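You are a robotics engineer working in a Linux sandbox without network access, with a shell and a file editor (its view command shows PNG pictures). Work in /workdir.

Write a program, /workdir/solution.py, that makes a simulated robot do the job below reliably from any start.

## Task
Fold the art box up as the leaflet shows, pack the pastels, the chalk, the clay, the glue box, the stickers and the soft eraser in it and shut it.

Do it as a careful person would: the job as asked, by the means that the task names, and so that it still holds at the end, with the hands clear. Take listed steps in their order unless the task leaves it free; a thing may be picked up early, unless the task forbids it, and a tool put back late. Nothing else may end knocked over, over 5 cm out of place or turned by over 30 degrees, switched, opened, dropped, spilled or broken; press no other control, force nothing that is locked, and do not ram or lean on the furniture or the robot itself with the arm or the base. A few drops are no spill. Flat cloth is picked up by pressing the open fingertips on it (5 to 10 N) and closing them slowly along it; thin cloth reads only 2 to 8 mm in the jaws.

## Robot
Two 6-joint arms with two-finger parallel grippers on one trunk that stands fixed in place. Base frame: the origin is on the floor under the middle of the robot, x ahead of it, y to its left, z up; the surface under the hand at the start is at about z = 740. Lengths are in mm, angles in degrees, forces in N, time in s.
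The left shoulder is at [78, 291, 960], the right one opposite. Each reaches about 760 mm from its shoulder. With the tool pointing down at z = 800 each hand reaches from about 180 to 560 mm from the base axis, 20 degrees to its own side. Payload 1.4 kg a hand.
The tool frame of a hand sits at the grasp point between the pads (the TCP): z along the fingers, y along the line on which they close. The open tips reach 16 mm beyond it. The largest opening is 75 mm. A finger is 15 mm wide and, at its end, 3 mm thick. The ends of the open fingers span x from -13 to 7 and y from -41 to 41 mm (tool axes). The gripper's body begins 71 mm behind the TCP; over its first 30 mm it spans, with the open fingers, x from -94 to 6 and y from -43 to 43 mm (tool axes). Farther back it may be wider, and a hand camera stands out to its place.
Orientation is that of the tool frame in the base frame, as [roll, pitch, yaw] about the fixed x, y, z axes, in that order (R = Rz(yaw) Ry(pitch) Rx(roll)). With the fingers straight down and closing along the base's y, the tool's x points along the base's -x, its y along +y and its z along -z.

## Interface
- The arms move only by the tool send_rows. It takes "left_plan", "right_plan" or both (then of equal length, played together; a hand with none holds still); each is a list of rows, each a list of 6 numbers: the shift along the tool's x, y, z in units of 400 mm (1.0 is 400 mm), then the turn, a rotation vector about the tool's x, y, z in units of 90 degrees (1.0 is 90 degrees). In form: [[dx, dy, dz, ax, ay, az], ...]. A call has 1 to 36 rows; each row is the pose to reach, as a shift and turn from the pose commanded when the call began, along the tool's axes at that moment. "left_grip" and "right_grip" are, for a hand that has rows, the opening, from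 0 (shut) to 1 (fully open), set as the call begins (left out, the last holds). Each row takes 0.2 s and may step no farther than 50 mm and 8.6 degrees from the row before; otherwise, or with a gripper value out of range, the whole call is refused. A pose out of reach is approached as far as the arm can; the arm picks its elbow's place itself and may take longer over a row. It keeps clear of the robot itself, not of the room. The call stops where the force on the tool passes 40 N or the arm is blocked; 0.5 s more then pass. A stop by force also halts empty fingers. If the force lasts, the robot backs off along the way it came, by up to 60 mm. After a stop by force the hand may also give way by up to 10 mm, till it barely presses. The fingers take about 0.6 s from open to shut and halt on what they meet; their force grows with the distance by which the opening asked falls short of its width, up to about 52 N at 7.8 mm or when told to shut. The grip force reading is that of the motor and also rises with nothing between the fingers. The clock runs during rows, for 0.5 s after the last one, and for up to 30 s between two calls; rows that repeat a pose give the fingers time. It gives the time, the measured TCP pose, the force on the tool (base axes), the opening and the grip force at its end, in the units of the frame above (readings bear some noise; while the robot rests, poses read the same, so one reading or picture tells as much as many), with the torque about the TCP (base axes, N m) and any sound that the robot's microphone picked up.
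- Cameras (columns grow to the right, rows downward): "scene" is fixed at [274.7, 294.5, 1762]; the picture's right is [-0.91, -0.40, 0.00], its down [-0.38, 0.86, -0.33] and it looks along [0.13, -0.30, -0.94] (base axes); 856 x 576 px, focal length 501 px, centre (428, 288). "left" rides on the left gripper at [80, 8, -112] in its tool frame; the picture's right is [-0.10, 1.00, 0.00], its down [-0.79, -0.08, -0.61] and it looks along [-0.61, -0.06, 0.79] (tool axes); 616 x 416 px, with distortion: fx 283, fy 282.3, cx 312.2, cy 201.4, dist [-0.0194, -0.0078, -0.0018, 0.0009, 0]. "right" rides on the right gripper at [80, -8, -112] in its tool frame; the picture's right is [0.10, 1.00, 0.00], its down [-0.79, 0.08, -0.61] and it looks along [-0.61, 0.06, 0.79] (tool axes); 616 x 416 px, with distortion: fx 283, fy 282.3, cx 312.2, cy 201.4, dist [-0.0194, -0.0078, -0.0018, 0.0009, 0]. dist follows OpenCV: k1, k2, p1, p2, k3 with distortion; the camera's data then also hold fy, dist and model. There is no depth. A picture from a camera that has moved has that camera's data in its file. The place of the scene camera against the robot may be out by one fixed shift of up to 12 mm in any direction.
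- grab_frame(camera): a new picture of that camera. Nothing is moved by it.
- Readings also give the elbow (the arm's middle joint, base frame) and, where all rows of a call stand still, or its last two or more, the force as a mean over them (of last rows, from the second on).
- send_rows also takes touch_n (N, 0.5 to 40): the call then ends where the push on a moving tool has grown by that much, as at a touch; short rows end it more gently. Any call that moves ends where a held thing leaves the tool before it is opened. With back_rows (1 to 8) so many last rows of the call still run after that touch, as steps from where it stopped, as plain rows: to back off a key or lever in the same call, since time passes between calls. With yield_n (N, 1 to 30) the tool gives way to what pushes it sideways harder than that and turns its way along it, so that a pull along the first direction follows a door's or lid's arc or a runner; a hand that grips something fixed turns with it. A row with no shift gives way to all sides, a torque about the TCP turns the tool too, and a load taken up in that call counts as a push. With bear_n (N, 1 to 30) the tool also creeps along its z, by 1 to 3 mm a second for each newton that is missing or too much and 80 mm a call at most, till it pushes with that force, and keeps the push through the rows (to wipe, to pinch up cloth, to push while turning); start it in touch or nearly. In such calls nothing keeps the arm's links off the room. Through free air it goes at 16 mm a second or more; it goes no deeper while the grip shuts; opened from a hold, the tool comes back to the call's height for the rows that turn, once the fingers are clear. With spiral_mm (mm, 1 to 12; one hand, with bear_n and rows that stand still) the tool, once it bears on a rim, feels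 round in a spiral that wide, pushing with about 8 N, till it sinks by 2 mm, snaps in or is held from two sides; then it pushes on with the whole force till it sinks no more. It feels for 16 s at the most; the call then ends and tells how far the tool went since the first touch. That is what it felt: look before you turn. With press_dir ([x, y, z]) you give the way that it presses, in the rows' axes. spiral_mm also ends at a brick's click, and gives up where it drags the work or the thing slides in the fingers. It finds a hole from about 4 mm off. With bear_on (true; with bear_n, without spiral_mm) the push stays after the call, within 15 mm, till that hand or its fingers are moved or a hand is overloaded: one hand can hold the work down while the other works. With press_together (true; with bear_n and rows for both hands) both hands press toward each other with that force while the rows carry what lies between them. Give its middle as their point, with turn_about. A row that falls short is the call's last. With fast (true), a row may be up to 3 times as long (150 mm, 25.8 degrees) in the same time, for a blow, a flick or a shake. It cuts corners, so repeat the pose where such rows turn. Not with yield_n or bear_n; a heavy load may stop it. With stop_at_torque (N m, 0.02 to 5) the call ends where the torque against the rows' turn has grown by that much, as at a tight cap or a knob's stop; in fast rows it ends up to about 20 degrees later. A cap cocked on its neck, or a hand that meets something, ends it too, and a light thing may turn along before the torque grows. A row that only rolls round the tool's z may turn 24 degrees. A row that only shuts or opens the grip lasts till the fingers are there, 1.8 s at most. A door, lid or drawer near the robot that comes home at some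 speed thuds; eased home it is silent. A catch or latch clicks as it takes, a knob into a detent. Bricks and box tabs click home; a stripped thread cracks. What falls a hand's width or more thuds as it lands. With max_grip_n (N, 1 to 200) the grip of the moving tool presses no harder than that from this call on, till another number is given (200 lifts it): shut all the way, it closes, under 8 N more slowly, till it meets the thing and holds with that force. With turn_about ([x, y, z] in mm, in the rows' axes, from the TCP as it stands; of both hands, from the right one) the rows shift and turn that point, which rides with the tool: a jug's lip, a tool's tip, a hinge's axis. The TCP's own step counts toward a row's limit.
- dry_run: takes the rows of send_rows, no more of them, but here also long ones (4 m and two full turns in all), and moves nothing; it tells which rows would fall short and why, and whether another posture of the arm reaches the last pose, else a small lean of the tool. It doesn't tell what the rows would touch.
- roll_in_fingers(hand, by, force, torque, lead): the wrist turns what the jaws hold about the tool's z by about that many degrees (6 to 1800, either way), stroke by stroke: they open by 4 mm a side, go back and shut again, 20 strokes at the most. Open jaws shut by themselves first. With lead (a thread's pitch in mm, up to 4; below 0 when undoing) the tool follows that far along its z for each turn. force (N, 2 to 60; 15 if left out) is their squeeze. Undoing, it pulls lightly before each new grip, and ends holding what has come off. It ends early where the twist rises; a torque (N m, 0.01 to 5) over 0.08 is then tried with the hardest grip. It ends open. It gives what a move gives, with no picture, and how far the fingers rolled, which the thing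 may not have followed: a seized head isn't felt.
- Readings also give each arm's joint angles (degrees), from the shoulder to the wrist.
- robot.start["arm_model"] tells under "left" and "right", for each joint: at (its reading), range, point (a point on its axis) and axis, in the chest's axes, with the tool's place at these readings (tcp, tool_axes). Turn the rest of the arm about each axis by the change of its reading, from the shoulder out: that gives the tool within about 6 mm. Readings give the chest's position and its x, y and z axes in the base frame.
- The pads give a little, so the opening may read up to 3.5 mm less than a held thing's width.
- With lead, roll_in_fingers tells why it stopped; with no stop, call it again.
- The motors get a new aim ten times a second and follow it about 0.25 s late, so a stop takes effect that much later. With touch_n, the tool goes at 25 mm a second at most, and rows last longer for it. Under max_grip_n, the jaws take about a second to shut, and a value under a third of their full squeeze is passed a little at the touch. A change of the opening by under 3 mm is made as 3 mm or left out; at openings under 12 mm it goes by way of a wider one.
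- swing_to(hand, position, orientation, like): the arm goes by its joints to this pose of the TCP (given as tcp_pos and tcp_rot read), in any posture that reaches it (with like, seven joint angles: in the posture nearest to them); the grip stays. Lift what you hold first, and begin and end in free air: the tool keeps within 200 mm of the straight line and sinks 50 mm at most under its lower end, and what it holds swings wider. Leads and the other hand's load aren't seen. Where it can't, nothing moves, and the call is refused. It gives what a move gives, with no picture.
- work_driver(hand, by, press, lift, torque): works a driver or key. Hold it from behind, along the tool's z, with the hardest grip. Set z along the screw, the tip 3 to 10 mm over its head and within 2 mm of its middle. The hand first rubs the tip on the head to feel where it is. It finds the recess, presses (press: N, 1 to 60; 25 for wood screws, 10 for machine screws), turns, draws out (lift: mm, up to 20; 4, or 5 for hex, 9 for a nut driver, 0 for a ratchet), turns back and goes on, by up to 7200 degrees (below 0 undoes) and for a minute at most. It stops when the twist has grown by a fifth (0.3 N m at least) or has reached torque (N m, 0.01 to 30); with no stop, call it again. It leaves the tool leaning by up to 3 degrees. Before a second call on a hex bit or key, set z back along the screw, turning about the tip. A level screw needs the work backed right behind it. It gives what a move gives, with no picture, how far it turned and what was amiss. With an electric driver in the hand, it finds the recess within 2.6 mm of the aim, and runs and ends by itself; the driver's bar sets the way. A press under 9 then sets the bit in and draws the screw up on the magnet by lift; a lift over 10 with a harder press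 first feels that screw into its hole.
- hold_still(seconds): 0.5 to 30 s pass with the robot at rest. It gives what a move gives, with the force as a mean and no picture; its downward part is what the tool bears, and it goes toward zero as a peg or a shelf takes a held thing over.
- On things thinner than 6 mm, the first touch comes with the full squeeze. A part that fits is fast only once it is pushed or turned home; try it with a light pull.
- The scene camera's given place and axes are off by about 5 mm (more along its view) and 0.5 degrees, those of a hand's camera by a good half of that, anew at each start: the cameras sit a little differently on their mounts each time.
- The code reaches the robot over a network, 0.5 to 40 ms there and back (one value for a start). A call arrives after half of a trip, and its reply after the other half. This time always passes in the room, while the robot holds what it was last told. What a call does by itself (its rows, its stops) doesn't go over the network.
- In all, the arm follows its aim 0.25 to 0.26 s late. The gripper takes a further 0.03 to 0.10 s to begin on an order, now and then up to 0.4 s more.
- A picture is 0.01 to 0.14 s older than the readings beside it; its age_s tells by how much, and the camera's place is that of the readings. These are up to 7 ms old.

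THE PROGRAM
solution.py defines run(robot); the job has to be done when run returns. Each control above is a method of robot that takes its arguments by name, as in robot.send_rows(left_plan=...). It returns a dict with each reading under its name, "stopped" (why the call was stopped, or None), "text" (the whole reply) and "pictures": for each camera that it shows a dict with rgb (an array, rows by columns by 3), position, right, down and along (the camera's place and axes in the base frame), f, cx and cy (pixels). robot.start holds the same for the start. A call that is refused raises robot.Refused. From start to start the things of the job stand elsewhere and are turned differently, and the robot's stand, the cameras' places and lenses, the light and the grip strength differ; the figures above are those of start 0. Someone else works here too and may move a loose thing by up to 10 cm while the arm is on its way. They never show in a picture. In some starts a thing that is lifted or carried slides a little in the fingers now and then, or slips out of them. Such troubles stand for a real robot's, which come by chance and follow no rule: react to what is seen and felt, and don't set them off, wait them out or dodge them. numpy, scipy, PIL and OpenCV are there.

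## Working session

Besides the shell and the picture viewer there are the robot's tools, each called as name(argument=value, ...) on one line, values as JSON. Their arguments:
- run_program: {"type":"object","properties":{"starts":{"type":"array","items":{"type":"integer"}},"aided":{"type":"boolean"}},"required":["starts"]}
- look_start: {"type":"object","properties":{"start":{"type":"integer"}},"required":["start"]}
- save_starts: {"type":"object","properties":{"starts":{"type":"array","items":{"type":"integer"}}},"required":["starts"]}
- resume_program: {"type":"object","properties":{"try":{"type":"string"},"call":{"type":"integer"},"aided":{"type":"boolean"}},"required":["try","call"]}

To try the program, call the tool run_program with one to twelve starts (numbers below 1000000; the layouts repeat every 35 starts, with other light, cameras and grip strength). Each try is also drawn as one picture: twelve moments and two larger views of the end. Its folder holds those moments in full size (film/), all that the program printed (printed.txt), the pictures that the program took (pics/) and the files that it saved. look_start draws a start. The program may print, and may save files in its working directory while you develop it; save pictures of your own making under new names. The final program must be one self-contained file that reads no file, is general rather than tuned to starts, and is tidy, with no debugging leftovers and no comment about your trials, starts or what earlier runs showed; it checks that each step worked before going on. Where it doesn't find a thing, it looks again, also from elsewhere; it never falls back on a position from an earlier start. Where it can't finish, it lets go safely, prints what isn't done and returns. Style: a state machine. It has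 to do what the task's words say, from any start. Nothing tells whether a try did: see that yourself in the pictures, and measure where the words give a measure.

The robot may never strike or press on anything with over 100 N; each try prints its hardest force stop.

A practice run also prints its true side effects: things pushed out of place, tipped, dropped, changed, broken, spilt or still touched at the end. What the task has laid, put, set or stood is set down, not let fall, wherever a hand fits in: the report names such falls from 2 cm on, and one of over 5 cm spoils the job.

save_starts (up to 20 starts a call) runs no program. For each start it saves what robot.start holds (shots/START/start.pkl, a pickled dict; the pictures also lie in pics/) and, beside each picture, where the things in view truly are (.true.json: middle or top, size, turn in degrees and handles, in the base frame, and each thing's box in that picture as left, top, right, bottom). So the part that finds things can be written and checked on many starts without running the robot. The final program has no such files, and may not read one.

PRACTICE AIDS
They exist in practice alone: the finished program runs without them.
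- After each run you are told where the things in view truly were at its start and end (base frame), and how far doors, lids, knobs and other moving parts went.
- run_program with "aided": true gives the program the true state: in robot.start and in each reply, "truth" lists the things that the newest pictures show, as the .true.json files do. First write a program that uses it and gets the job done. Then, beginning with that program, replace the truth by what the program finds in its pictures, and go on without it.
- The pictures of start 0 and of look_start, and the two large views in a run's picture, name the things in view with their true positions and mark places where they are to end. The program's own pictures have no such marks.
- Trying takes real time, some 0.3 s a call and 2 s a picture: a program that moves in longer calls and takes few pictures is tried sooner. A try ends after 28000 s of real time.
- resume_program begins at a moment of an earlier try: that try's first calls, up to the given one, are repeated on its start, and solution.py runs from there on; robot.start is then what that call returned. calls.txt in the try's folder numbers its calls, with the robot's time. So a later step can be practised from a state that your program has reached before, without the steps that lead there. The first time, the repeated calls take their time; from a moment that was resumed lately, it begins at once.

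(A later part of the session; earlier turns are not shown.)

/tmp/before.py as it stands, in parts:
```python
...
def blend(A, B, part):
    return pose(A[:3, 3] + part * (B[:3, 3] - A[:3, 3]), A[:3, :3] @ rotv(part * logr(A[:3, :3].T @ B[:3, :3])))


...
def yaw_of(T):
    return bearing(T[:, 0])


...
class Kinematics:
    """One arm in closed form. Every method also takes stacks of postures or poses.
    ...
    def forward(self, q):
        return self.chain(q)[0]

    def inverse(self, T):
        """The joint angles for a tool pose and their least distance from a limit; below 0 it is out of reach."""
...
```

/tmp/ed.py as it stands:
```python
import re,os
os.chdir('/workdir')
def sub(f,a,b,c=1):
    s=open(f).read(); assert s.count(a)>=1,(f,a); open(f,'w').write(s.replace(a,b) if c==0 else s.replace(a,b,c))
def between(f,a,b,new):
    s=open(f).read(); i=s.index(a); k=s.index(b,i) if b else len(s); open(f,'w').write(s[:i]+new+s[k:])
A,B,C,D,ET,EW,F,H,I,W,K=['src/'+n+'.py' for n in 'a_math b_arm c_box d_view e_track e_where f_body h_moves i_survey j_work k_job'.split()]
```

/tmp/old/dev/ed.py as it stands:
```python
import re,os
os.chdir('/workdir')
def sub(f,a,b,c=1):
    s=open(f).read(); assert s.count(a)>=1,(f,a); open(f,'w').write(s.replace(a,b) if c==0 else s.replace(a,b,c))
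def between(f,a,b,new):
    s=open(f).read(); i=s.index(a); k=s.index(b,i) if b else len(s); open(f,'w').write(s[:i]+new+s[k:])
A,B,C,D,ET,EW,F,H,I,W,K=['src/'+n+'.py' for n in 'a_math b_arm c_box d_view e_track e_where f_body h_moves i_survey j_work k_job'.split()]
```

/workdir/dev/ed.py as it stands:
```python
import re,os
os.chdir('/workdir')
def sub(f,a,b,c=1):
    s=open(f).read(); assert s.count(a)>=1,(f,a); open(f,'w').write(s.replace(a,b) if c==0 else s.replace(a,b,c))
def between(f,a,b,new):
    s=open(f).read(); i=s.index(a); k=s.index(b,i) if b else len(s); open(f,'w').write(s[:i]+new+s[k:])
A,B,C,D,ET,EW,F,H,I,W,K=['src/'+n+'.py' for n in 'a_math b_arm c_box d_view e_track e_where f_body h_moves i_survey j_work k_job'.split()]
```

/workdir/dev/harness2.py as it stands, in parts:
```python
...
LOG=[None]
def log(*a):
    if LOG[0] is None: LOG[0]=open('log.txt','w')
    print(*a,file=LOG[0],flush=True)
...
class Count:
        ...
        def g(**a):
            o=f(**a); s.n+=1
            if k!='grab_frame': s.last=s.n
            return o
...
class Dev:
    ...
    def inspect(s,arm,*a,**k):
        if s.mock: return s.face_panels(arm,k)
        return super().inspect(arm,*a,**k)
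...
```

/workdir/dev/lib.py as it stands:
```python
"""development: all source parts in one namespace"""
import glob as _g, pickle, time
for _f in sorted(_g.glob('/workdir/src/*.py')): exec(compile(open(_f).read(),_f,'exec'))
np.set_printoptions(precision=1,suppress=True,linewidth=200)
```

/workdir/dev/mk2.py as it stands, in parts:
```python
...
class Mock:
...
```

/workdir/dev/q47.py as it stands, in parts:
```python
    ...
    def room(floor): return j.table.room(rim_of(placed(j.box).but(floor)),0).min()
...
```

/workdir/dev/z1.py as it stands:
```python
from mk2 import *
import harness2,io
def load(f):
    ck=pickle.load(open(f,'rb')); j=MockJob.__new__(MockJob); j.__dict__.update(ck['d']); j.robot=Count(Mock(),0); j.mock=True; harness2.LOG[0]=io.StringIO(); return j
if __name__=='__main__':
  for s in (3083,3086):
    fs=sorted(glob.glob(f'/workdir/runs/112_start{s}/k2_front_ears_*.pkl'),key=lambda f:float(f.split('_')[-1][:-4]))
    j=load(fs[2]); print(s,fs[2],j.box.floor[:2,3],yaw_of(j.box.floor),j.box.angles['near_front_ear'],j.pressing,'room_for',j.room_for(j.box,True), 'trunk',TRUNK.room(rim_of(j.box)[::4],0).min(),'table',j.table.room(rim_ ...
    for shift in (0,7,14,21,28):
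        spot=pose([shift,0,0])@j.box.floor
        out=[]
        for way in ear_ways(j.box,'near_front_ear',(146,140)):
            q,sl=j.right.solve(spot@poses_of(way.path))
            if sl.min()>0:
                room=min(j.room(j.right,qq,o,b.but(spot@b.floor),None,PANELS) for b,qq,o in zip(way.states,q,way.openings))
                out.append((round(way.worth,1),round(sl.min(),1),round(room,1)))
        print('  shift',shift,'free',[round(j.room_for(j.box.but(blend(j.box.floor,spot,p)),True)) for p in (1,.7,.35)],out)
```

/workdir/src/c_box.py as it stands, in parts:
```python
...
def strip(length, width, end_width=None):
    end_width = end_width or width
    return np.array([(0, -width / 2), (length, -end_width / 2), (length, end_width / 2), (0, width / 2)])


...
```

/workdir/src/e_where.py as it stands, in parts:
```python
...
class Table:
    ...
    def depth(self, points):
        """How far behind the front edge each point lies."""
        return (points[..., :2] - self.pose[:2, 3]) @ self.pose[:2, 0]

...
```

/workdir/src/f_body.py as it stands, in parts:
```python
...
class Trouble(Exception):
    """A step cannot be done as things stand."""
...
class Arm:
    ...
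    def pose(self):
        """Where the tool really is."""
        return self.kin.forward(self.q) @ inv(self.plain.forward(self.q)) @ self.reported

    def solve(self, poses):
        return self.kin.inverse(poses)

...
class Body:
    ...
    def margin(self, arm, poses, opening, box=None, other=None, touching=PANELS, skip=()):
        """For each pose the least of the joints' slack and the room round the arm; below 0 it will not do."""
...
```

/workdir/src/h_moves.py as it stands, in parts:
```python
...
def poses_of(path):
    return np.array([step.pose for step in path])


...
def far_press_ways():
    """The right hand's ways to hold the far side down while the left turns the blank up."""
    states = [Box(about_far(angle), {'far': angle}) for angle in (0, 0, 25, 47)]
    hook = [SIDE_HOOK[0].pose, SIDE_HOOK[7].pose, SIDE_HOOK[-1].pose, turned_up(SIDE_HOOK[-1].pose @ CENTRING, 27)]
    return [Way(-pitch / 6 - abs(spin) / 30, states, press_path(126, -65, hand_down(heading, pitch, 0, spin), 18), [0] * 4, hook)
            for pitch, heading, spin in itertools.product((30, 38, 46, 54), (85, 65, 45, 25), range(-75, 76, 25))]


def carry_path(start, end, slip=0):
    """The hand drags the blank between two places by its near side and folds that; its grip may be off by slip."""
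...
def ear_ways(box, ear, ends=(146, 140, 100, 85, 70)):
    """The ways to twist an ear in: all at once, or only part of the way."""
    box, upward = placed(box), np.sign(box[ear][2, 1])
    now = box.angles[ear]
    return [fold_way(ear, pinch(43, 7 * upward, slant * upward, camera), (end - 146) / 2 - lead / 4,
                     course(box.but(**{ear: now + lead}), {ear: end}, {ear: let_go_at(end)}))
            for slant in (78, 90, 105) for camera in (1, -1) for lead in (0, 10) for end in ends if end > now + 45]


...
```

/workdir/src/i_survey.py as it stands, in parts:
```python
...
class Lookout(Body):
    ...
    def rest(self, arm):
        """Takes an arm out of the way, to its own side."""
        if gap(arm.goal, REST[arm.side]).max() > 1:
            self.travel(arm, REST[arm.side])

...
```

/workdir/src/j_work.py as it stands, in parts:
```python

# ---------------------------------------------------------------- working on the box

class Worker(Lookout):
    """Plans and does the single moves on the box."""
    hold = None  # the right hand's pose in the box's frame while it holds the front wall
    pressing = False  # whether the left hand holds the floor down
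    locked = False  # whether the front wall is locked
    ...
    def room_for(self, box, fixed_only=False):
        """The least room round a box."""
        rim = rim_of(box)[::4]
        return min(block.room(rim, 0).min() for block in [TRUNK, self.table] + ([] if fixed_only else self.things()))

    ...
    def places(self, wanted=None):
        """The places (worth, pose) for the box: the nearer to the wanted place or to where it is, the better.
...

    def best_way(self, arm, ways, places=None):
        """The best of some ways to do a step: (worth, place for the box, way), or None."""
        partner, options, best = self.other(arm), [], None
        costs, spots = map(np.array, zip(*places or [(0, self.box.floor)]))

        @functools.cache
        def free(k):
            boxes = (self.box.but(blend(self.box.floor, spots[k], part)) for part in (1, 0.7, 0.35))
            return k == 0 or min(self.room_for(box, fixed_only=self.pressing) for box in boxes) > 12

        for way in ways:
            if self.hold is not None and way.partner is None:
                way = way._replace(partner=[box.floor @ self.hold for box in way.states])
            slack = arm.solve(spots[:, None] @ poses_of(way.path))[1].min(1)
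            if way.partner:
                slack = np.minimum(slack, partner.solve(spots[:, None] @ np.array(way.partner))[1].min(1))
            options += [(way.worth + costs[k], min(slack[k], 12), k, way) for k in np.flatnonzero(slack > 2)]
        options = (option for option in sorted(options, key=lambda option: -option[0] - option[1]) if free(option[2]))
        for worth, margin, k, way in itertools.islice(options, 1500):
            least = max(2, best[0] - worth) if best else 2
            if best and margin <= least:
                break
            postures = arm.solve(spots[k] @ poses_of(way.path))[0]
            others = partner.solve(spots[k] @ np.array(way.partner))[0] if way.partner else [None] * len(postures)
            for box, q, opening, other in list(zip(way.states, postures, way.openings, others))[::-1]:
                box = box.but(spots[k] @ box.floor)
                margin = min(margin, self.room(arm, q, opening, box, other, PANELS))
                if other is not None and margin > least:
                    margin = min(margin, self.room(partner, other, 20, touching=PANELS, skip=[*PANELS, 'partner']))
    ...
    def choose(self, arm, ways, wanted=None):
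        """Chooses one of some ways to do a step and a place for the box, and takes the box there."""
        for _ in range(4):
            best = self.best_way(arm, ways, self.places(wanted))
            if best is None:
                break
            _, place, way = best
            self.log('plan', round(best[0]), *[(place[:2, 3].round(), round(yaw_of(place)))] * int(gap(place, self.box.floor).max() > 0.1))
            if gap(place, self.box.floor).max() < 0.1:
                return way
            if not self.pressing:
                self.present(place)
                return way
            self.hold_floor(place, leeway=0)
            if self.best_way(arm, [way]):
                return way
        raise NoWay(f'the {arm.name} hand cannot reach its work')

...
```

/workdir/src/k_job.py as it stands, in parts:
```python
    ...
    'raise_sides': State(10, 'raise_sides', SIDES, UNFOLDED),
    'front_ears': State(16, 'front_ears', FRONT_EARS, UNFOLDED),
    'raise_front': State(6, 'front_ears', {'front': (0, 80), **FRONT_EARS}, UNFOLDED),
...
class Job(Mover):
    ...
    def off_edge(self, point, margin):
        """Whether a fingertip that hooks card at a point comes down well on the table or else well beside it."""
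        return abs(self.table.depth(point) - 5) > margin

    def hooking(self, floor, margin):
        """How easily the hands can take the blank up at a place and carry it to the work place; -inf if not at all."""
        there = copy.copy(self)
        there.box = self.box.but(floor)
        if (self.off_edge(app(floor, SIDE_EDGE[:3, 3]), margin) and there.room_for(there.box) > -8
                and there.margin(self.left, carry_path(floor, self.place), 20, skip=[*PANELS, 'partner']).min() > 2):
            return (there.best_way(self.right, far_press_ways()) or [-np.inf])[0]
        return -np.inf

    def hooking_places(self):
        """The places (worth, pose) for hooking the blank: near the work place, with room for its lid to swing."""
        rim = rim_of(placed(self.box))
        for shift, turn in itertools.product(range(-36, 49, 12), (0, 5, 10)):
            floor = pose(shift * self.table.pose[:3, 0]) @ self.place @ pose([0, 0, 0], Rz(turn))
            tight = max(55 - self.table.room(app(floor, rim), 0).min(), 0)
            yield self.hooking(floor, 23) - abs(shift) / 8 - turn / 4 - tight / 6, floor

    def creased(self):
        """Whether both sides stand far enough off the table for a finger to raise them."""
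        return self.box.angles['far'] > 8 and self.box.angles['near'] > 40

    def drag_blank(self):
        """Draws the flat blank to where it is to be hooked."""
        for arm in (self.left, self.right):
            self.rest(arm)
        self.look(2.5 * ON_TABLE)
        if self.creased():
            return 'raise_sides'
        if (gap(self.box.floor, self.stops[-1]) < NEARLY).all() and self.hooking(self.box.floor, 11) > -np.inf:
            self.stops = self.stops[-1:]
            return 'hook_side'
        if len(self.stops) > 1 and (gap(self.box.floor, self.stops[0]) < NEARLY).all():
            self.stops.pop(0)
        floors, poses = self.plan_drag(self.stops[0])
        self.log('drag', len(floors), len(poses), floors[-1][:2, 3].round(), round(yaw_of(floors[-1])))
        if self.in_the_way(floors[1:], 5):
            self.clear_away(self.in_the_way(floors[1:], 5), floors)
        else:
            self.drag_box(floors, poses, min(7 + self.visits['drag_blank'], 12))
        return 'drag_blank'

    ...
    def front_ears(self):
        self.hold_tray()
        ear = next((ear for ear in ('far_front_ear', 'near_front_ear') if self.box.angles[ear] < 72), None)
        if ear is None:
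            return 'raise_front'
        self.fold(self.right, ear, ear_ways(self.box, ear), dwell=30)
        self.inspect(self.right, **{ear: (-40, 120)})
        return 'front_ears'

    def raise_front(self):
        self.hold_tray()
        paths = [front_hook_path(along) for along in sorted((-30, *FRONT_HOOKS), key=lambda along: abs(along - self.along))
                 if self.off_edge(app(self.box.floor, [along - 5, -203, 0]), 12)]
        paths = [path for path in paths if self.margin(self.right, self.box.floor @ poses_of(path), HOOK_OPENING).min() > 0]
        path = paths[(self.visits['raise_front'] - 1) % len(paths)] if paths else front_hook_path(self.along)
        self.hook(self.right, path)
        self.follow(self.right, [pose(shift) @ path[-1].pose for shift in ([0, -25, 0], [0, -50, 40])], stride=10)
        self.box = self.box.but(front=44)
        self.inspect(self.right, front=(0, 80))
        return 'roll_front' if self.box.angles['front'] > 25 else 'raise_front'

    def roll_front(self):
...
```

```bash
cd /workdir/dev && cat > z2.py <<'E'
from z1 import *
fs=sorted(glob.glob(f'/workdir/runs/112_start3084/k2_drag_blank_*.pkl'),key=lambda f:float(f.split('_')[-1][:-4]))
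for f in [fs[0]]+fs[2:7]:
    j=load(f)
    for floor in (j.box.floor,j.stops[-1]):
        there=copy.copy(j); there.box=j.box.but(floor)
        print(f[-12:],floor[:2,3],round(yaw_of(floor),1),'edge',round(j.table.depth(app(floor,SIDE_EDGE[:3,3]))-5),'room',round(there.room_for(there.box)),'carry',there.margin(j.left,carry_path(floor,j.place),20,skip=[*PANELS,'partner']).round(0),'far',(there.best_way(j.right,far_press_ways()) or [None])[0],j.hooking(floor,11))
print({k:b.pose[:2,3].round() for k,b in j.blocks.items() if k in THINGS})
E
python3 z2.py
```

```text
k_172.40.pkl [ 418.9 -365.3] -37.7 edge 89 room 27 carry [-18.  -2.  14.  29.  40.  40.  37.  23.  12.  30.  40.  27.  18.] far None -inf
k_172.40.pkl [ 376.4 -153.6] 0.0 edge -55 room 82 carry [31. 40. 40. 40. 40. 40. 37. 23. 12. 30. 40. 27. 18.] far -4.377971268139187 -4.377971268139187
k_240.20.pkl [ 379.4 -160. ] -0.5 edge -50 room 77 carry [34. 40. 40. 40. 40. 40. 37. 23. 12. 30. 40. 27. 18.] far -4.543910810553039 -4.543910810553039
k_240.20.pkl [ 376.4 -153.6] 0.0 edge -55 room 82 carry [31. 40. 40. 40. 40. 40. 37. 23. 12. 30. 40. 27. 18.] far -4.377971268139187 -4.377971268139187
k_267.90.pkl [ 378.6 -157.1] -0.4 edge -52 room 78 carry [33. 40. 40. 40. 40. 40. 37. 23. 12. 30. 40. 27. 18.] far -4.044937772758668 -4.044937772758668
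k_267.90.pkl [ 376.4 -153.6] 0.0 edge -55 room 82 carry [31. 40. 40. 40. 40. 40. 37. 23. 12. 30. 40. 27. 18.] far -4.377971268139187 -4.377971268139187
k_295.80.pkl [ 378.2 -156.5] -0.3 edge -53 room 79 carry [33. 40. 40. 40. 40. 40. 37. 23. 12. 30. 40. 27. 18.] far -4.112558812031618 -4.112558812031618
k_295.80.pkl [ 376.4 -153.6] 0.0 edge -55 room 82 carry [31. 40. 40. 40. 40. 40. 37. 23. 12. 30. 40. 27. 18.] far -4.377971268139187 -4.377971268139187
k_325.10.pkl [ 377.4 -155.3] -0.1 edge -54 room 81 carry [32. 40. 40. 40. 40. 40. 37. 23. 12. 30. 40. 27. 18.] far -4.587137872181539 -4.587137872181539
k_325.10.pkl [ 376.4 -153.6] 0.0 edge -55 room 82 carry [31. 40. 40. 40. 40. 40. 37. 23. 12. 30. 40. 27. 18.] far -4.377971268139187 -4.377971268139187
k_354.10.pkl [ 377.2 -154.7] 0.0 edge -54 room 82 carry [32. 40. 40. 40. 40. 40. 37. 23. 12. 30. 40. 27. 18.] far -4.666331084345198 -4.666331084345198
k_354.10.pkl [ 376.4 -153.6] 0.0 edge -55 room 82 carry [31. 40. 40. 40. 40. 40. 37. 23. 12. 30. 40. 27. 18.] far -4.377971268139187 -4.377971268139187
{'pastels': array([653.,  64.]), 'stickers': array([ 215., -609.]), 'chalk': array([703., -83.]), 'soft eraser': array([ 336., -623.]), 'glue box': array([  86., -513.]), 'clay': array([ 289., -680.])}
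```

```bash
cd /workdir/dev && cat > z2.py <<'E'
from z1 import *
fs=sorted(glob.glob(f'/workdir/runs/112_start3084/k2_drag_blank_*.pkl'),key=lambda f:float(f.split('_')[-1][:-4]))
for f,n in zip(fs[2:6],(4,6,8,10)):
    j=load(f)
    print(len(j.stops),gap(j.box.floor,j.stops[-1]),j.hooking(j.box.floor,11),j.left.opening,j.right.opening)
    for a in (j.left,j.right): j.rest(a)
    j.box=pickle.load(open(f'/workdir/runs/112_start3084/snap_{n:02d}.pkl','rb'))['box']
    floor=j.box.floor; there=j
    print('  ',floor[:3,3],gap(j.box.floor,j.stops[-1]),j.creased(),'edge',round(j.table.depth(app(floor,SIDE_EDGE[:3,3]))-5),'room',round(there.room_for(there.box)),'carry',there.margin(j.left,carry_path(floor,j.place),20,skip=[*PANELS,'partner']).round(0),'far',(there.best_way(j.right,far_press_ways()) or [None])[0],j.hooking(floor,11))
E
python3 z2.py; cat ../src/b_arm.py; grep -n "ON_TABLE\b.*=\|IN_HAND.*=" ../src/*.py
```

```text
1 [7.1 0.6] -4.543910810553039 0.0 0.0
   [ 379.1 -160.   742.2] [7.  0.5] False edge -50 room 77 carry [34. 40. 40. 40. 40. 40. 37. 23. 12. 30. 40. 27. 18.] far None -inf
1 [4.2 0.4] -4.044937772758668 0.0 0.0
   [ 378.1 -157.6  742.2] [4.4 0.4] False edge -52 room 79 carry [33. 40. 40. 40. 40. 40. 37. 23. 12. 30. 40. 27. 18.] far None -inf
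1 [3.4 0.3] -4.112558812031618 0.0 0.0
   [ 377.7 -156.9  742.2] [3.6 0.3] False edge -53 room 80 carry [32. 40. 40. 40. 40. 40. 37. 23. 12. 30. 40. 27. 18.] far None -inf
1 [2.  0.1] -4.587137872181539 0.0 0.0
   [ 376.9 -155.6  742.3] [2.2 0.2] False edge -54 room 82 carry [32. 40. 40. 40. 40. 40. 37. 23. 12. 30. 40. 27. 18.] far None -inf


# ---------------------------------------------------------------- the arms

JOINTS = [0, 1, 3, 4, 5, 6]  # where the six joints stand among the seven readings
LIMITS = np.array([[-148, 173], [-88, 118], [2, 175], [-88, 88], [2, 178], [-118, 118.0]])
STIFFNESS = np.array([80, 80, 80, 10, 10, 10.0])  # N m per radian
FLEX = np.array([0.06, 0.06, 0.06, 0.6, 0.6, 0.6])  # degrees per N m that the readings do not show
HOME, LEAN = np.array([10, 25, 90, 65, 90, 10.0]), -0.7
SHOULDER, UPPER_ARM, FOREARM, WRIST_LINK, FOREARM_BEND = 20.0, 264.0, 252.2, 74.1, 13.76
WRIST = np.array([-44.1, 0, -166.2])  # the wrist's centre in the tool frame
TIP = np.array([0, 0, 14.0])  # the fingertips in the tool frame
TRUNK = Block(pose([22.5, 0, 857.5]), (265, 910, 65))  # the slab that carries both arms
FINGER_BALLS, CAMERA_BALL = 28, 40
OPEN = 75  # the jaws' widest opening


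def tip_at(point, R, offset=TIP):
    """The tool pose that puts a point of the tool at a point in the room."""
    return pose(np.asarray(point, float) - R @ np.asarray(offset, float), R)


def slack_of(q):
    """The joints' least distance from a limit."""
    return np.minimum(q - LIMITS[:, 0], LIMITS[:, 1] - q).min(-1)


def clear_of_trunk(centres, radii):
    """The room between the trunk and the balls that fill an arm; the robot wants more of it for the camera."""
    return TRUNK.room(centres, radii + 16 * (np.arange(len(radii)) == CAMERA_BALL))


def sag(q):
    """By how much the arm's weight bends each joint beyond its reading."""
    _, q2, q3, q4, q5, _ = np.moveaxis(q, -1, 0)
    wrist = sin(q2 + q3 + q4) * (1.02 + 0.45 * sin(q5))
    elbow = wrist + 4.94 * sin(q2 + q3 - FOREARM_BEND)
    torques = 0 * q2, elbow + 8.41 * sin(q2), elbow, wrist, -0.45 * cos(q2 + q3 + q4) * cos(q5), 0 * q2
    return np.stack(torques, -1) * FLEX


class Kinematics:
    """One arm in closed form. Every method also takes stacks of postures or poses.

    Without errors it is the arm as its readings have it. The errors are six offsets of the joints, how far the tool
    then lies from its reading in the posture HOME, and how the whole arm leans about x and y.
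    """

    def __init__(self, side, errors=None):
        self.side, self.sign, self.errors = side, 1 if side == 'right' else -1, errors
        self.base, self.stand = np.array([60, -300.0 * self.sign, 960]), np.eye(4)
        if errors is not None:
            read, bent = Kinematics(side).forward(HOME)[:3, 3], self.forward(HOME)[:3, 3]
            self.stand = pose(read + errors[6:9], Rx(errors[9]) @ Ry(errors[10] + LEAN)) @ pose(-bent)

    def bend(self, q):
        """What the joints' true angles have over their readings."""
        return 0 if self.errors is None else self.errors[:6] + sag(q) - sag(HOME)

    def chain(self, q):
        """The tool's pose, a point on each joint's axis and the axes."""
        q1, q2, q3, q4, q5, q6 = np.moveaxis((q + self.bend(q))[..., None], -2, 0)
        upward = np.zeros_like(q1) + [0, 0, 1.0]
        out = cos(q1) * [1, 0, 0] + self.sign * sin(q1) * [0, 1, 0]
        across = np.cross(upward, out)

        def way(pitch):
            return out * sin(pitch) + upward * cos(pitch)

        shoulder = self.base + SHOULDER * out
        elbow = shoulder + UPPER_ARM * way(q2)
        forearm = elbow + FOREARM * way(q2 + q3 - FOREARM_BEND)
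        link, swivel = way(q2 + q3 + q4), way(q2 + q3 + q4 + 90)
        wrist = forearm + WRIST_LINK * link
        z = link * sin(q5) + self.sign * across * cos(q5)
        x = swivel * cos(q6) + self.sign * np.cross(z, swivel) * sin(q6)
        T = np.zeros(z.shape[:-1] + (4, 4))
        T[..., :3, :3] = np.stack([x, np.cross(z, x), z], -1)
        T[..., :3, 3] = wrist - T[..., :3, :3] @ WRIST
        T[..., 3, 3] = 1
        points = np.stack([self.base + 0 * out, shoulder, elbow, forearm, wrist, wrist], -2)
        axes = np.stack([self.sign * upward, across, across, across, self.sign * swivel, self.sign * z], -2)
        return self.stand @ T, app(self.stand, points), axes @ self.stand[:3, :3].T

    def forward(self, q):
        return self.chain(q)[0]

    def inverse(self, T):
        """The joint angles for a tool pose and their least distance from a limit; below 0 it is out of reach."""
        T = inv(self.stand) @ T
        wx, wy, wz = np.moveaxis(T[..., :3, :3] @ WRIST + T[..., :3, 3] - self.base, -1, 0)
        q1 = np.arctan2(wy, wx)
        c, s = np.cos(q1), np.sin(q1)
        (x0, x1, x2), (z0, z1, z2) = [(c * T[..., 0, k] + s * T[..., 1, k], c * T[..., 1, k] - s * T[..., 0, k],
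                                       T[..., 2, k]) for k in (0, 2)]
        pitch = np.arctan2(z0, z2) % (2 * np.pi)
        cp, sp = np.cos(pitch), np.sin(pitch)
        reach, height = np.hypot(wx, wy) - SHOULDER - WRIST_LINK * sp, wz - WRIST_LINK * cp
        span = np.hypot(reach, height)
        bend = np.arccos(np.clip((span ** 2 - UPPER_ARM ** 2 - FOREARM ** 2) / (2 * UPPER_ARM * FOREARM), -1, 1))
        q2 = np.arctan2(reach, height) - np.arctan2(FOREARM * np.sin(bend), UPPER_ARM + FOREARM * np.cos(bend))
        q3 = bend + math.radians(FOREARM_BEND)
        q5 = np.arccos(np.clip(self.sign * z1, -1, 1))
        q6 = np.arctan2(self.sign * (x1 * (z2 * cp + z0 * sp) - z1 * (x0 * sp + x2 * cp)), x0 * cp - x2 * sp)
        q = np.degrees(np.stack([self.sign * q1, q2, q3, pitch - q2 - q3, q5, q6], -1))
        q = q - self.bend(q)
        return q, np.minimum(slack_of(q), (UPPER_ARM + FOREARM - 4 - span) / 2)

    def hand(self, opening):
        """Balls (x, y, z, radius) that fill the hand, in the tool frame; the fingers come first."""
        layers = ((10, (-5, 3), 3), (0, (-13, 1), 4.5), (-15, (-24, -12, 0), 6.5),
                  (-32, (-36, -19, -3), 10), (-50, (-50, -29, -8), 14), (-61, (-80,), 11))
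        balls = [(x, side * (opening / 2 + r), z, r) for side in (-1, 1) for z, xs, r in layers for x in xs]
        balls += [(x, y, -84, 20) for x in (-76, -44, -12) for y in (-26, 0, 26)]
        balls += [(-44, 0, z, 36) for z in (-125, -160, -185)]
        balls += [(x, -self.sign * y, z, r) for x, y, z, r in ((80, 8, -112, 19), (45, 5, -118, 9), (15, 2, -124, 9))]
        return np.array(balls, float)

    def balls(self, q, opening):
        """The centres of the balls that fill the hand and the arm, and their radii; the last one is the shoulder."""
        T, points, axes = self.chain(q)
        hand = self.hand(0)
        spread = np.multiply.outer(opening, (np.arange(len(hand)) < FINGER_BALLS)[:, None] * np.sign(hand[:, :3]) * [0, 0.5, 0])
        _, _, elbow, forearm, wrist, _ = np.moveaxis(points, -2, 0)
        shoulder, back = points[..., 1, :], -self.sign * axes[..., 4, :]
        over = unit(np.cross(forearm - elbow, axes[..., 2, :]))
        links = [(forearm + (elbow - forearm) * part + over * rise, r) for part, rise, r in
                 ((0, 0, 42), (0.2, 12, 36), (0.4, 24, 36), (0.6, 36, 38), (0.8, 48, 42), (1, 20, 55))]
        links += [(wrist + back * 55, 38), (forearm + back * 45, 34)]
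        links += [(elbow + (shoulder - elbow) * part, 46) for part in (0.3, 0.55, 0.8)] + [(points[..., 0, :], 62)]
        centres = (hand[:, :3] + spread) @ np.swapaxes(T[..., :3, :3], -1, -2) + T[..., None, :3, 3]
        centres = np.concatenate([centres, np.stack([p for p, _ in links], -2)], -2)
        return centres, np.r_[hand[:, 3], [r for _, r in links]]
../src/e_track.py:170:ON_TABLE, IN_HAND = np.array([5, 5, 0.3, 0.2, 0.2, 2]), np.array([4, 4, 3, 3, 1.5, 2])
../src/i_survey.py:58:    def look(self, doubt=ON_TABLE, earlier=(), **ranges):
../src/j_work.py:240:            self.look(IN_HAND, back=(-20, 10))
../src/k_job.py:277:        self.inspect(self.right, 2.5 * ON_TABLE, near=(30, 90), far=(0, 40))
```

```bash
cd /workdir/dev && cat > z2.py <<'E'
from z1 import *
fs=sorted(glob.glob(f'/workdir/runs/112_start3084/k2_drag_blank_*.pkl'),key=lambda f:float(f.split('_')[-1][:-4]))
def detail(j,floor):
    out=[]
    for way in far_press_ways():
        q,sl=j.right.solve(floor@poses_of(way.path)); o,so=j.left.solve(floor@np.array(way.partner))
        if min(sl.min(),so.min())>-3:
            r=[j.room(j.right,qq,op,b.but(floor@b.floor),oo,PANELS) for b,qq,op,oo in zip(way.states,q,way.openings,o)]
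            r2=[j.room(j.left,oo,20,touching=PANELS,skip=[*PANELS,'partner']) for oo in o]
            out.append((round(min(sl.min(),so.min(),min(r),min(r2)),1),round(way.worth,1),round(sl.min(),1),so.round(1),np.round(r,1),np.round(r2,1)))
    for x in sorted(out,key=lambda x:-x[0])[:3]: print('    ',x)
j=load(fs[3]); print(j.box.floor[:3,3]); detail(j,j.box.floor)
b=pickle.load(open(f'/workdir/runs/112_start3084/snap_06.pkl','rb'))['box']; print(b.floor[:3,3]); detail(j,b.floor)
print('place',j.place[:2,3],yaw_of(j.place))
for e,T in sorted(j.hooking_places(),key=lambda p:-p[0])[:8]:
    print(round(e,1),T[:2,3].round(),round(yaw_of(T))); detail(j,T)
E
python3 z2.py
```

```text
[ 378.6 -157.1  741.9]
     (np.float64(2.8), -8.5, np.float64(37.6), array([ 4.2, 66.2, 63.8, 55.5]), array([ 2.8, 28.9, 18.1,  3. ]), array([ 9.5, 14.6, 14.3, 40. ]))
     (np.float64(2.6), -6.7, np.float64(37.5), array([ 4.2, 66.2, 63.8, 55.5]), array([ 2.6, 40. , 36. ,  6.9]), array([ 9.5, 14.6, 14.3, 40. ]))
     (np.float64(1.6), -6.7, np.float64(57.7), array([ 4.2, 66.2, 63.8, 55.5]), array([ 1.6, 40. , 34.1,  3.6]), array([ 9.5, 14.6, 14.3, 40. ]))
[ 378.1 -157.6  742.2]
     (np.float64(1.7), -6.7, np.float64(37.3), array([ 3.6, 65.6, 63.6, 54.8]), array([ 1.7, 40. , 36. ,  6.9]), array([ 8.9, 14. , 14.1, 40. ]))
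     (np.float64(1.6), -8.5, np.float64(37.4), array([ 3.6, 65.6, 63.6, 54.8]), array([ 1.6, 28.9, 18.1,  3. ]), array([ 8.9, 14. , 14.1, 40. ]))
     (np.float64(0.9), -8.0, np.float64(12.5), array([ 3.6, 65.6, 63.6, 54.8]), array([ 2.1, 40. , 30.9,  0.9]), array([ 8.9, 14. , 14.1, 40. ]))
place [ 385. -162.] 0.0
-5.9 [ 376. -154.] 0
     (np.float64(2.7), -8.5, np.float64(37.9), array([ 5.7, 67.9, 63.4, 57.2]), array([ 2.7, 28.9, 18.1,  3. ]), array([ 7.5, 12.2, 12.7, 40. ]))
     (np.float64(2.3), -6.7, np.float64(37.7), array([ 5.7, 67.9, 63.4, 57.2]), array([ 2.3, 40. , 36. ,  6.9]), array([ 7.5, 12.2, 12.7, 40. ]))
     (np.float64(1.1), -6.7, np.float64(57.5), array([ 5.7, 67.9, 63.4, 57.2]), array([ 1.1, 40. , 34.1,  3.6]), array([ 7.5, 12.2, 12.7, 40. ]))
-inf [ 359. -137.] 0
     (np.float64(-9.7), -5.0, np.float64(62.8), array([16.1, 67.8, 57.7, 67.3]), array([-9. , 40. , 33.2,  9.9]), array([-9.7, -4.9,  0. , 40. ]))
     (np.float64(-9.7), -5.8, np.float64(42.0), array([16.1, 67.8, 57.7, 67.3]), array([-5.2, 40. , 40. , 21.1]), array([-9.7, -4.9,  0. , 40. ]))
     (np.float64(-9.7), -6.7, np.float64(16.9), array([16.1, 67.8, 57.7, 67.3]), array([-1.2, 40. , 40. ,  8.1]), array([-9.7, -4.9,  0. , 40. ]))
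-inf [ 359. -137.] 5
     (np.float64(-10.5), -6.7, np.float64(36.4), array([ 8.5, 71.7, 58. , 62.5]), array([-8.1, 40. , 36. ,  6.9]), array([-10.5, -10.3,  -1.4,  40. ]))
     (np.float64(-10.5), -6.7, np.float64(55.8), array([ 8.5, 71.7, 58. , 62.5]), array([-8.8, 40. , 34.1,  3.6]), array([-10.5, -10.3,  -1.4,  40. ]))
     (np.float64(-10.5), -7.5, np.float64(34.1), array([ 8.5, 71.7, 58. , 62.5]), array([-6.4, 40. , 27.7, -7. ]), array([-10.5, -10.3,  -1.4,  40. ]))
-inf [ 359. -137.] 10
     (np.float64(-21.4), -6.7, np.float64(8.0), array([ 0.9, 65.6, 54.2, 57.1]), array([-18.9,  40. ,  27.1,   8.1]), array([-15.6, -21.4,  -2.6,  40. ]))
     (np.float64(-21.4), -5.8, np.float64(56.6), array([ 0.9, 65.6, 54.2, 57.1]), array([-17.4,  40. ,  23.3,   6.9]), array([-15.6, -21.4,  -2.6,  40. ]))
     (np.float64(-21.4), -6.7, np.float64(32.2), array([ 0.9, 65.6, 54.2, 57.1]), array([-13.1,  40. ,  23.5,   6.9]), array([-15.6, -21.4,  -2.6,  40. ]))
-inf [ 368. -145.] 0
     (np.float64(-1.1), -6.7, np.float64(39.1), array([10.9, 71.1, 60.5, 62.3]), array([ 0.9, 40. , 36. ,  6.9]), array([-1.1,  3.7,  6.9, 40. ]))
     (np.float64(-1.1), -6.7, np.float64(55.7), array([10.9, 71.1, 60.5, 62.3]), array([-0.8, 40. , 34.1,  3.6]), array([-1.1,  3.7,  6.9, 40. ]))
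     (np.float64(-1.1), -7.2, np.float64(39.7), array([10.9, 71.1, 60.5, 62.3]), array([-0.6, 40. , 35. , 12.3]), array([-1.1,  3.7,  6.9, 40. ]))
-inf [ 368. -145.] 5
     (np.float64(-3.7), -7.2, np.float64(52.7), array([ 3.3, 67.1, 58.6, 57.6]), array([-2.8, 40. , -0.7, -3.7]), array([-3. , -1.7,  5.6, 40. ]))
     (np.float64(-4.7), -8.0, np.float64(35.2), array([ 3.3, 67.1, 58.6, 57.6]), array([-1.9, 40. , 24.7, -4.7]), array([-3. , -1.7,  5.6, 40. ]))
     (np.float64(-5.5), -8.8, np.float64(54.3), array([ 3.3, 67.1, 58.6, 57.6]), array([-4.2, 40. , 13.6, -5.5]), array([-3. , -1.7,  5.6, 40. ]))
-inf [ 368. -145.] 10
-inf [ 376. -154.] 5
     (np.float64(-3.7), -6.7, np.float64(33.5), array([-1.9, 61.8, 59.1, 52.6]), array([-3.7, 40. , 33.6,  6.9]), array([ 4.8,  6.8, 13.2, 40. ]))
     (np.float64(-3.7), -7.2, np.float64(54.7), array([-1.9, 61.8, 59.1, 52.6]), array([ 0. , 40. , -0.7, -3.7]), array([ 4.8,  6.8, 13.2, 40. ]))
     (np.float64(-4.4), -6.7, np.float64(55.5), array([-1.9, 61.8, 59.1, 52.6]), array([-4.4, 40. , 28.3,  3.6]), array([ 4.8,  6.8, 13.2, 40. ]))
```

```bash
cd /workdir/dev && sh save.sh >/dev/null 2>&1; cat > z_ed1.py <<'E'
from ed import *
sub(W,'''# ---------------------------------------------------------------- working on the box

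class Worker''','''# ---------------------------------------------------------------- working on the box

GIVE = 4  # by how much the usual margins may be narrowed where the box has come to lie a little off its planned place


class Worker''')
sub(W,'''    def best_way(self, arm, ways, places=None):''','''    def best_way(self, arm, ways, places=None, give=0):''')
sub(W,'''for box in boxes) > 12

''','''for box in boxes) > 12 - 3 * give

''')
sub(W,'''for k in np.flatnonzero(slack > 2)]''','''for k in np.flatnonzero(slack > 2 - give / 2)]''')
sub(W,'''            least = max(2, best[0] - worth) if best else 2
''','''            least = max(2 - give, best[0] - worth) if best else 2 - give
''')
sub(W,'''            best = self.best_way(arm, ways, self.places(wanted))
''','''            places = self.places(wanted)
            best = self.best_way(arm, ways, places) or self.best_way(arm, ways, places, GIVE)
''')
sub(H,'''    """The ways to twist an ear in: all at once, or only part of the way."""''','''    """The ways to twist an ear in: all at once, or part of the way if it then springs back less far than it stands."""''')
sub(H,'''for end in ends if end > now + 45]''','''for end in ends if end > 135 or end / 2 > now + 5]''')
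between(K,'''    def hooking(self, floor, margin):''','''    def hooking_places(self):''','''    def hooking(self, floor, margin, give=0):
        """How easily the hands can take the blank up at a place and carry it to the work place; -inf if not at all."""
        there = copy.copy(self)
        there.box = self.box.but(floor)
        if (self.off_edge(app(floor, SIDE_EDGE[:3, 3]), margin) and there.room_for(there.box) > -8 - give
                and there.margin(self.left, carry_path(floor, self.place), 20, skip=[*PANELS, 'partner']).min() > 2 - give):
            return (there.best_way(self.right, far_press_ways(), give=give) or [-np.inf])[0]
        return -np.inf

''')
sub(K,'''        if (gap(self.box.floor, self.stops[-1]) < NEARLY).all() and self.hooking(self.box.floor, 11) > -np.inf:
            self.stops = self.stops[-1:]
            return 'hook_side'
''','''        miss = gap(self.box.floor, self.stops[-1])
        arrived = (miss < NEARLY / 4).all()  # drawing brings it no nearer than that
        if (miss < NEARLY).all() and self.hooking(self.box.floor, 11, GIVE * (arrived or self.visits['drag_blank'] > 5)) > -np.inf:
            self.stops = self.stops[-1:]
            return 'hook_side'
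        if arrived:
            raise Trouble('the hands cannot take the blank up where it lies')
''')
sub(K,'''        self.inspect(self.right, **{ear: (-40, 120)})
        return 'front_ears\'''','''        self.inspect(self.right, **{ear: (-40, self.box.angles[ear] + 5)})
        return 'front_ears\'''')
sub(K,'''        return 'roll_front' if self.box.angles['front'] > 25 else 'raise_front'
''','''        if self.box.angles['front'] > 25:
            return 'roll_front'
        self.inspect(self.right, **FRONT_EARS)
        return 'front_ears'
''')
E
python3 z_ed1.py && sed -n 150,245p ../src/e_track.py; ls /tmp/fake | wc -l; cat fake.py | head -40; ls ../runs/*/k2_plan_work* | wc -l
```

```text
    """By how much the pictures bear out the panels that a crease carries; below 0 they speak against them."""
    found, count = support(box, views, CARRIES[crease], radius=4)
    return found - 0.55 * count


def seek(box, views, crease, low, high):
    """The box with a crease at the angle between low and high that the pictures bear out best."""
    def score(angle):
        return merit(box.but(**{crease: angle}), views, crease) - 0.1 * abs(angle - box.angles[crease])

    return box.but(**{crease: max(np.arange(low, high + 1, 2 if crease in ('back', 'lid') else 4.0), key=score)})


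def seek_open_lid(box, views):
    """The box with its lid open if the pictures show that, for the rim of an open box passes for a shut lid."""
    boxes = [seek(seek(box.but(lid=lid), views, 'back', 0, 56), views, 'lid', 0, 36) for lid in (0, 15, 30)]
    best = max(boxes, key=lambda box: merit(box, views, 'lid'))
    return best if merit(best, views, 'lid') > 25 else box


ON_TABLE, IN_HAND = np.array([5, 5, 0.3, 0.2, 0.2, 2]), np.array([4, 4, 3, 3, 1.5, 2])


def track(box, views, ranges, doubt):
    """Fits the box to new pictures. The creases in ranges may be anywhere in them, and the floor is off by doubt."""
    known = ~np.any([CARRIES[name] for name in ranges] + [np.zeros(len(NAMES), bool)], 0)
    box = refine(box, views, {'floor': doubt}, (14, 10, 7, 5, 3), panels=known).box
    for name in ranges:
        box = seek(box, views, name, *ranges[name])
        box = seek_open_lid(box, views) if name == 'lid' else box
    spread = {name: 6 if name in ranges else 1.5 for name in NAMES[1:] if name in ranges or box.angles[name]}
    return refine(box, views, {'floor': doubt / 2, **spread}, (6, 4, 3, 2))


def locate(box, views, scale=1):
    """The box, moved to where its panels best cover what looks like card; a larger scale seeks farther."""
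    points = app(inv(box.floor), rim_of(box, -8))[::6]
    floors = np.array([box.floor @ pose([x, y, 0], R) for R in map(Rz, scale * np.arange(-42, 43, 6))
                       for x, y in itertools.product(scale * np.arange(-132, 133, 12), repeat=2)])
    points = points @ np.swapaxes(floors[:, :3, :3], 1, 2) + floors[:, None, :3, 3]
    scores = sum(sample((view.card - 2 * view.like((0, 0), 0.15) - 0.5) * view.free, view.project(points)).sum(1) for view in views)
    return box.but(floors[scores.argmax()])


def swivel(box, view, most):
    """The camera's turn that best puts card within the flat blank's outline and wood beyond it, and its score."""
    inner, outer = rim_of(box, -10), rim_of(box, 10)
    rim = np.flatnonzero(box.room(outer, 0) > 4)[::2]
    angles = np.array(list(itertools.product(np.linspace(-most, most, 13), repeat=3)))
    turns = Rotation.from_rotvec(angles, degrees=True).as_matrix()
    evidence = cv2.GaussianBlur(view.blank * view.free, (0, 0), 2)
    inner, outer = (sample(evidence, view.project(app(view.pose, app(inv(view.pose), points[rim]) @ turns)))
                    for points in (inner, outer))
    scores = (np.minimum(inner, -outer) + np.minimum(inner, 0)).sum(1) - 3 * ((angles / most) ** 2).sum(1)
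    return pose(R=turns[scores.argmax()]), scores.max()


HAND_MOUNT_DOUBT, SCENE_MOUNT_DOUBT = np.repeat([2, 0.3], 3), np.repeat([8, 0.5], 3)
ARM_DOUBT = np.array([0.7, 0.6, 0.6, 3.5, 2.5, 3, 2, 3.5, 2, 0.3, 0.4])


def calibrate(box, views, doubt):
    """Fits the arms' errors, the cameras' mounts and the flat blank's place to pictures of the blank.

    doubt is how many degrees off the hands' views may be; the scene camera is always near its given place.
    """
    sightings = []
    for view in views:
        view.pose = view.expected() if view.camera.arm else view.given
        view.pose = view.pose @ swivel(box, view, doubt if view.camera.arm else 1.5)[0]
        fit = refine(box, [view], {}, (20, 14, 9, 6, 4, 2, 2), np.repeat([20, 3], 3), outline=True)
        found, count = support(box, [view], radius=1)
        if found > max(25, 0.65 * count):
            spread = np.linalg.inv(fit.information[6:, 6:] + 1e-4 * np.eye(6)) + np.diag(view.camera.wobble ** 2) / 2
            sightings.append((view, inv(box.floor) @ view.pose, np.linalg.cholesky(np.linalg.inv(spread)).T))
    cameras = list(dict.fromkeys(view.camera for view in views))
    sigmas = np.ravel([np.r_[HAND_MOUNT_DOUBT if camera.arm else SCENE_MOUNT_DOUBT, ARM_DOUBT] for camera in cameras])

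    def unpack(x):
        return {camera: (row[:6], camera.arm and Kinematics(camera.arm.side, row[6:]))
                for camera, row in zip(cameras, x[3:].reshape(len(cameras), -1))}

    def misses(x):
        floor, values = on_table(*x[:3]), unpack(x)
        rows = [root @ untwist(inv(floor @ seen) @ view.expected(*values[view.camera])) for view, seen, root in sightings]
        return np.concatenate([row / (1 + row @ row / 30) ** 0.35 for row in rows] + [x[3:] / sigmas, (x[:3] - start[:3]) / 50])

    start = np.r_[box.floor[:2, 3], yaw_of(box.floor),
                  np.ravel([np.r_[camera.mount, camera.arm.kin.errors if camera.arm else 0 * ARM_DOUBT] for camera in cameras])]
    x = optimize.least_squares(misses, start, max_nfev=12).x
    for camera, (camera.mount, kin) in unpack(x).items():
        if camera.arm:
            camera.arm.kin = kin
    for view in views:
        view.pose = view.expected()
    return box.but(on_table(*x[:3])), [view for view, _, _ in sightings]
37
"""a survey checkpoint for every layout from its start pictures and the truth -> /tmp/fake/S.pkl"""
from mk2 import *
os.makedirs('/tmp/fake',exist_ok=True)
FE=Table.front_edge
for n in map(int,sys.argv[1:]):
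    m=Mock(); m.start=shots.start(n); T=shots.truth(n); j=MockJob.__new__(MockJob); j.mock=True; Body.__init__(j,m)
    if cos(T['art box']['yaw'])<0: j.reset(-1)
    T={t['name']:t for t in mirror_truth(list(T.values()),j.mirror)}; box=Box(floor_from(T,None))
    balls=[np.concatenate(p) for p in zip(*[a.kin.balls(a.q,a.opening) for a in (j.left,j.right)])]
    V=[View(c,m.start['pictures'][c.name] if j.mirror==1 else reflected(m.start['pictures'][c.name]),balls) for c in (j.scene,j.left.camera,j.right.camera)]
    for v in V:
        if v.camera.arm: v.pose=v.pose@swivel(box,v,8)[0]
        refine(box,[v],{},(20,14,9,6,4,2),np.repeat([8,3] if v.camera.arm else [8,.5],3),outline=True)
        f,c=support(box,[v]); v.good=not v.camera.arm or f>max(25,.6*c)
    for k in THINGS:
        if k in T: j.blocks[k]=Block(pose([*T[k]['centre'][:2],740+THINGS[k].size[2]/2],Rz(T[k]['yaw'])),THINGS[k].size)
    if n not in (4,7):
        def fe(votes,blank):
            near=(np.linalg.norm(GRID-blank.floor[:2,3],axis=-1)<520)&(votes!=0)
            sc={e:votes[near][GRID[near][:,0]>e].sum()-votes[near][GRID[near][:,0]<=e].sum() for e in (205,255,305,355)}
            return pose([max(sc,key=sc.get),0,740])
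        Table.front_edge=staticmethod(fe)
    else: Table.front_edge=staticmethod(FE)
    j.box=box; j.table=Table([v for v in V if v.good],box,list(j.blocks.values())); j.blocks['table']=j.table
    for a in (j.left,j.right): a.command=a.goal=pose([330,-300*a.kin.sign,960],FRONT_GRIP); a.q=a.kin.inverse(a.goal)[0]; a.reported=a.plain.forward(a.q); a.adrift=False
    print(n,[k for k in THINGS if k not in T],box.floor[:2,3].round(),round(yaw_of(box.floor)),j.table.pose[:2,3].round(),round(yaw_of(j.table.pose)),[(w[:2].round(1).tolist(),round(e)) for w,e in j.table.walls])
    pickle.dump({k:v for k,v in j.__dict__.items() if k!='robot'},open(f'/tmp/fake/{n}.pkl','wb'))
96
```

```bash
cd /workdir/dev && cat > z_ed2.py <<'E'
from ed import *
between(K,'''        miss = gap(self.box.floor, self.stops[-1])''','''        if len(self.stops) > 1 and (gap''','''        miss = gap(self.box.floor, self.stops[-1])
        if (miss < NEARLY).all():
            give = GIVE * ((miss < NEARLY / 4).all() or self.visits['drag_blank'] > 5)  # drawing it on would gain little
            if self.hooking(self.box.floor, 11, give) > -np.inf:
                self.stops = self.stops[-1:]
                return 'hook_side'
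            if self.hooking(self.stops[-1], 11, GIVE) == -np.inf:
                return 'plan_work'
''')
E
python3 z_ed2.py && python3 mk2.py back_ears && cat > stress.py <<'E'
"""stress.py stop seeds [layouts]: mock runs in which the box lands off its place as it does in the simulator"""
from mk2 import *
import harness2,multiprocessing,io
import lib; lib.print=lambda *a:None
class Noisy(MockJob):
    def jog(s,mean,sd):
        d=np.array(mean)+s.rng.normal(0,1,3)*sd; F=s.box.floor
        s.box=s.box.but(pose([*F[:2,3]+d[:2],TABLE+CARD/2+s.rng.normal(0.4,.4)],Rz(yaw_of(F)+d[2])))
    def drag_box(s,floors,poses,force):
        a=s.box.floor; super().drag_box(floors,poses,force); b=s.box.floor; g=gap(a,b)
        far=max(g[0],g[1]*4.9); part=np.clip(1.22-s.rng.uniform(6,12)/max(far,1),0.3,s.rng.uniform(.9,1.1))
        s.box=s.box.but(blend(a,b,part)); s.jog((0,0,0),np.array([1,1,.25])*min(.5+far/30,4))
    def carry_blank(s):
        r=super().carry_blank(); s.jog((-1.5,0,0),(2.5,2,.7)); s.box=s.box.but(near=57); return r
    def raise_sides(s):
        r=super().raise_sides()
        if r=='raise_sides': s.jog((-2.3,0,0),(1,.7,.2))
        return r
    def fold(s,arm,panel,ways,dwell=0):
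        super().fold(arm,panel,ways,dwell)
        if 'ear' in panel:
            end=(s.box.angles[panel]-16)*2; s.box=s.box.but(**{panel:86 if end>135 else end/2+1}); s.jog((-.5,0,0),(.6,.6,.2)); log('end',round(end))
    def present(s,place):
        super().present(place); s.jog((0,0,0),(4,4,1.5))
def one(a):
    n,seed=a
    harness2.LOG[0]=io.StringIO(); j=Noisy.__new__(Noisy); j.__dict__.update(pickle.load(open(f'/tmp/fake/{n}.pkl','rb'))); j.robot=Count(Mock(),0); j.visits=Counter(); j.draws=Counter(); j.working='survey'; state='plan_work'; t=time.process_time()
    j.rng=np.random.default_rng(n*100+seed)
    for arm in (j.left,j.right):
        arm.kin=Kinematics(arm.side,j.rng.normal(0,1,11)*[.2,.25,.25,2,1.4,2,.5,1,.6,.1,.15]); arm.q=arm.kin.inverse(arm.goal)[0]; arm.reported=arm.plain.forward(arm.q)
    bad=''
    try:
        while state and state!=sys.argv[1]:
            j.visits[state]+=1; j.working=state; log(f'[{state}]')
            if j.visits[state]>STATES[state].patience: bad='PATIENCE '+state; break
            state=getattr(j,state)()
    except Trouble as e: bad=f'FAIL {state}: {e}'
    except Exception: bad='CRASH '+traceback.format_exc()[-500:]
    L=[l.strip() for l in harness2.LOG[0].getvalue().split('\n') if l and not l.startswith('  ') and not l.startswith('CARRY')]
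    if bad: pickle.dump(dict(d={k:v for k,v in j.__dict__.items() if k not in('robot','views','see')},state=state),open(f'/tmp/bad_{n}_{seed}.pkl','wb'))
    return f'{n}/{seed} ({time.process_time()-t:.0f}s) {bad or "ok"} drags {j.visits["drag_blank"]} ears {j.visits["front_ears"]} '+(' '.join(L) if bad else ' '.join(l for l in L if l.startswith(('work','end'))))
if __name__=='__main__':
    s0,s1=map(int,sys.argv[2].split('-'))
    with multiprocessing.Pool(2) as p:
        for r in p.imap(one,[(n,s) for s in range(s0,s1) for n in [int(a) for a in sys.argv[3:]] or range(35)]): print(r,flush=True)
E
timeout 500 python3 stress.py back_ears 0-2 3 4 6 | cut -c1-700
```

```text
3/0 (7s) ok drags 2 ears 4 work [400. -34.] -15 [(400, -34, -5)] {'chalk'} ['chalk'] 0 end 146 end 85 end 146
4/0 (20s) ok drags 4 ears 4 work [ 400. -130.] -15 [(410, -328, -15), (400, -130, -15)] {'clay', 'chalk', 'pastels'} ['pastels', 'clay'] 0 end 146 end 70 end 146
6/0 (8s) ok drags 2 ears 4 work [400. -66.] -20 [(400, -66, -10)] {'pastels'} ['pastels', 'chalk', 'soft eraser'] 0 end 146 end 85 end 146
3/1 (7s) ok drags 2 ears 4 work [400. -34.] -15 [(400, -34, -5)] {'chalk'} ['chalk'] 0 end 146 end 85 end 146
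4/1 (16s) ok drags 4 ears 4 work [ 400. -130.] -15 [(410, -328, -15), (400, -130, -15)] {'clay', 'chalk', 'pastels'} ['pastels', 'clay'] 0 end 146 end 70 end 146
6/1 (10s) ok drags 2 ears 4 work [400. -50.] -20 [(400, -50, -10)] {'pastels'} ['pastels', 'chalk'] 30 end 146 end 85 end 146
```

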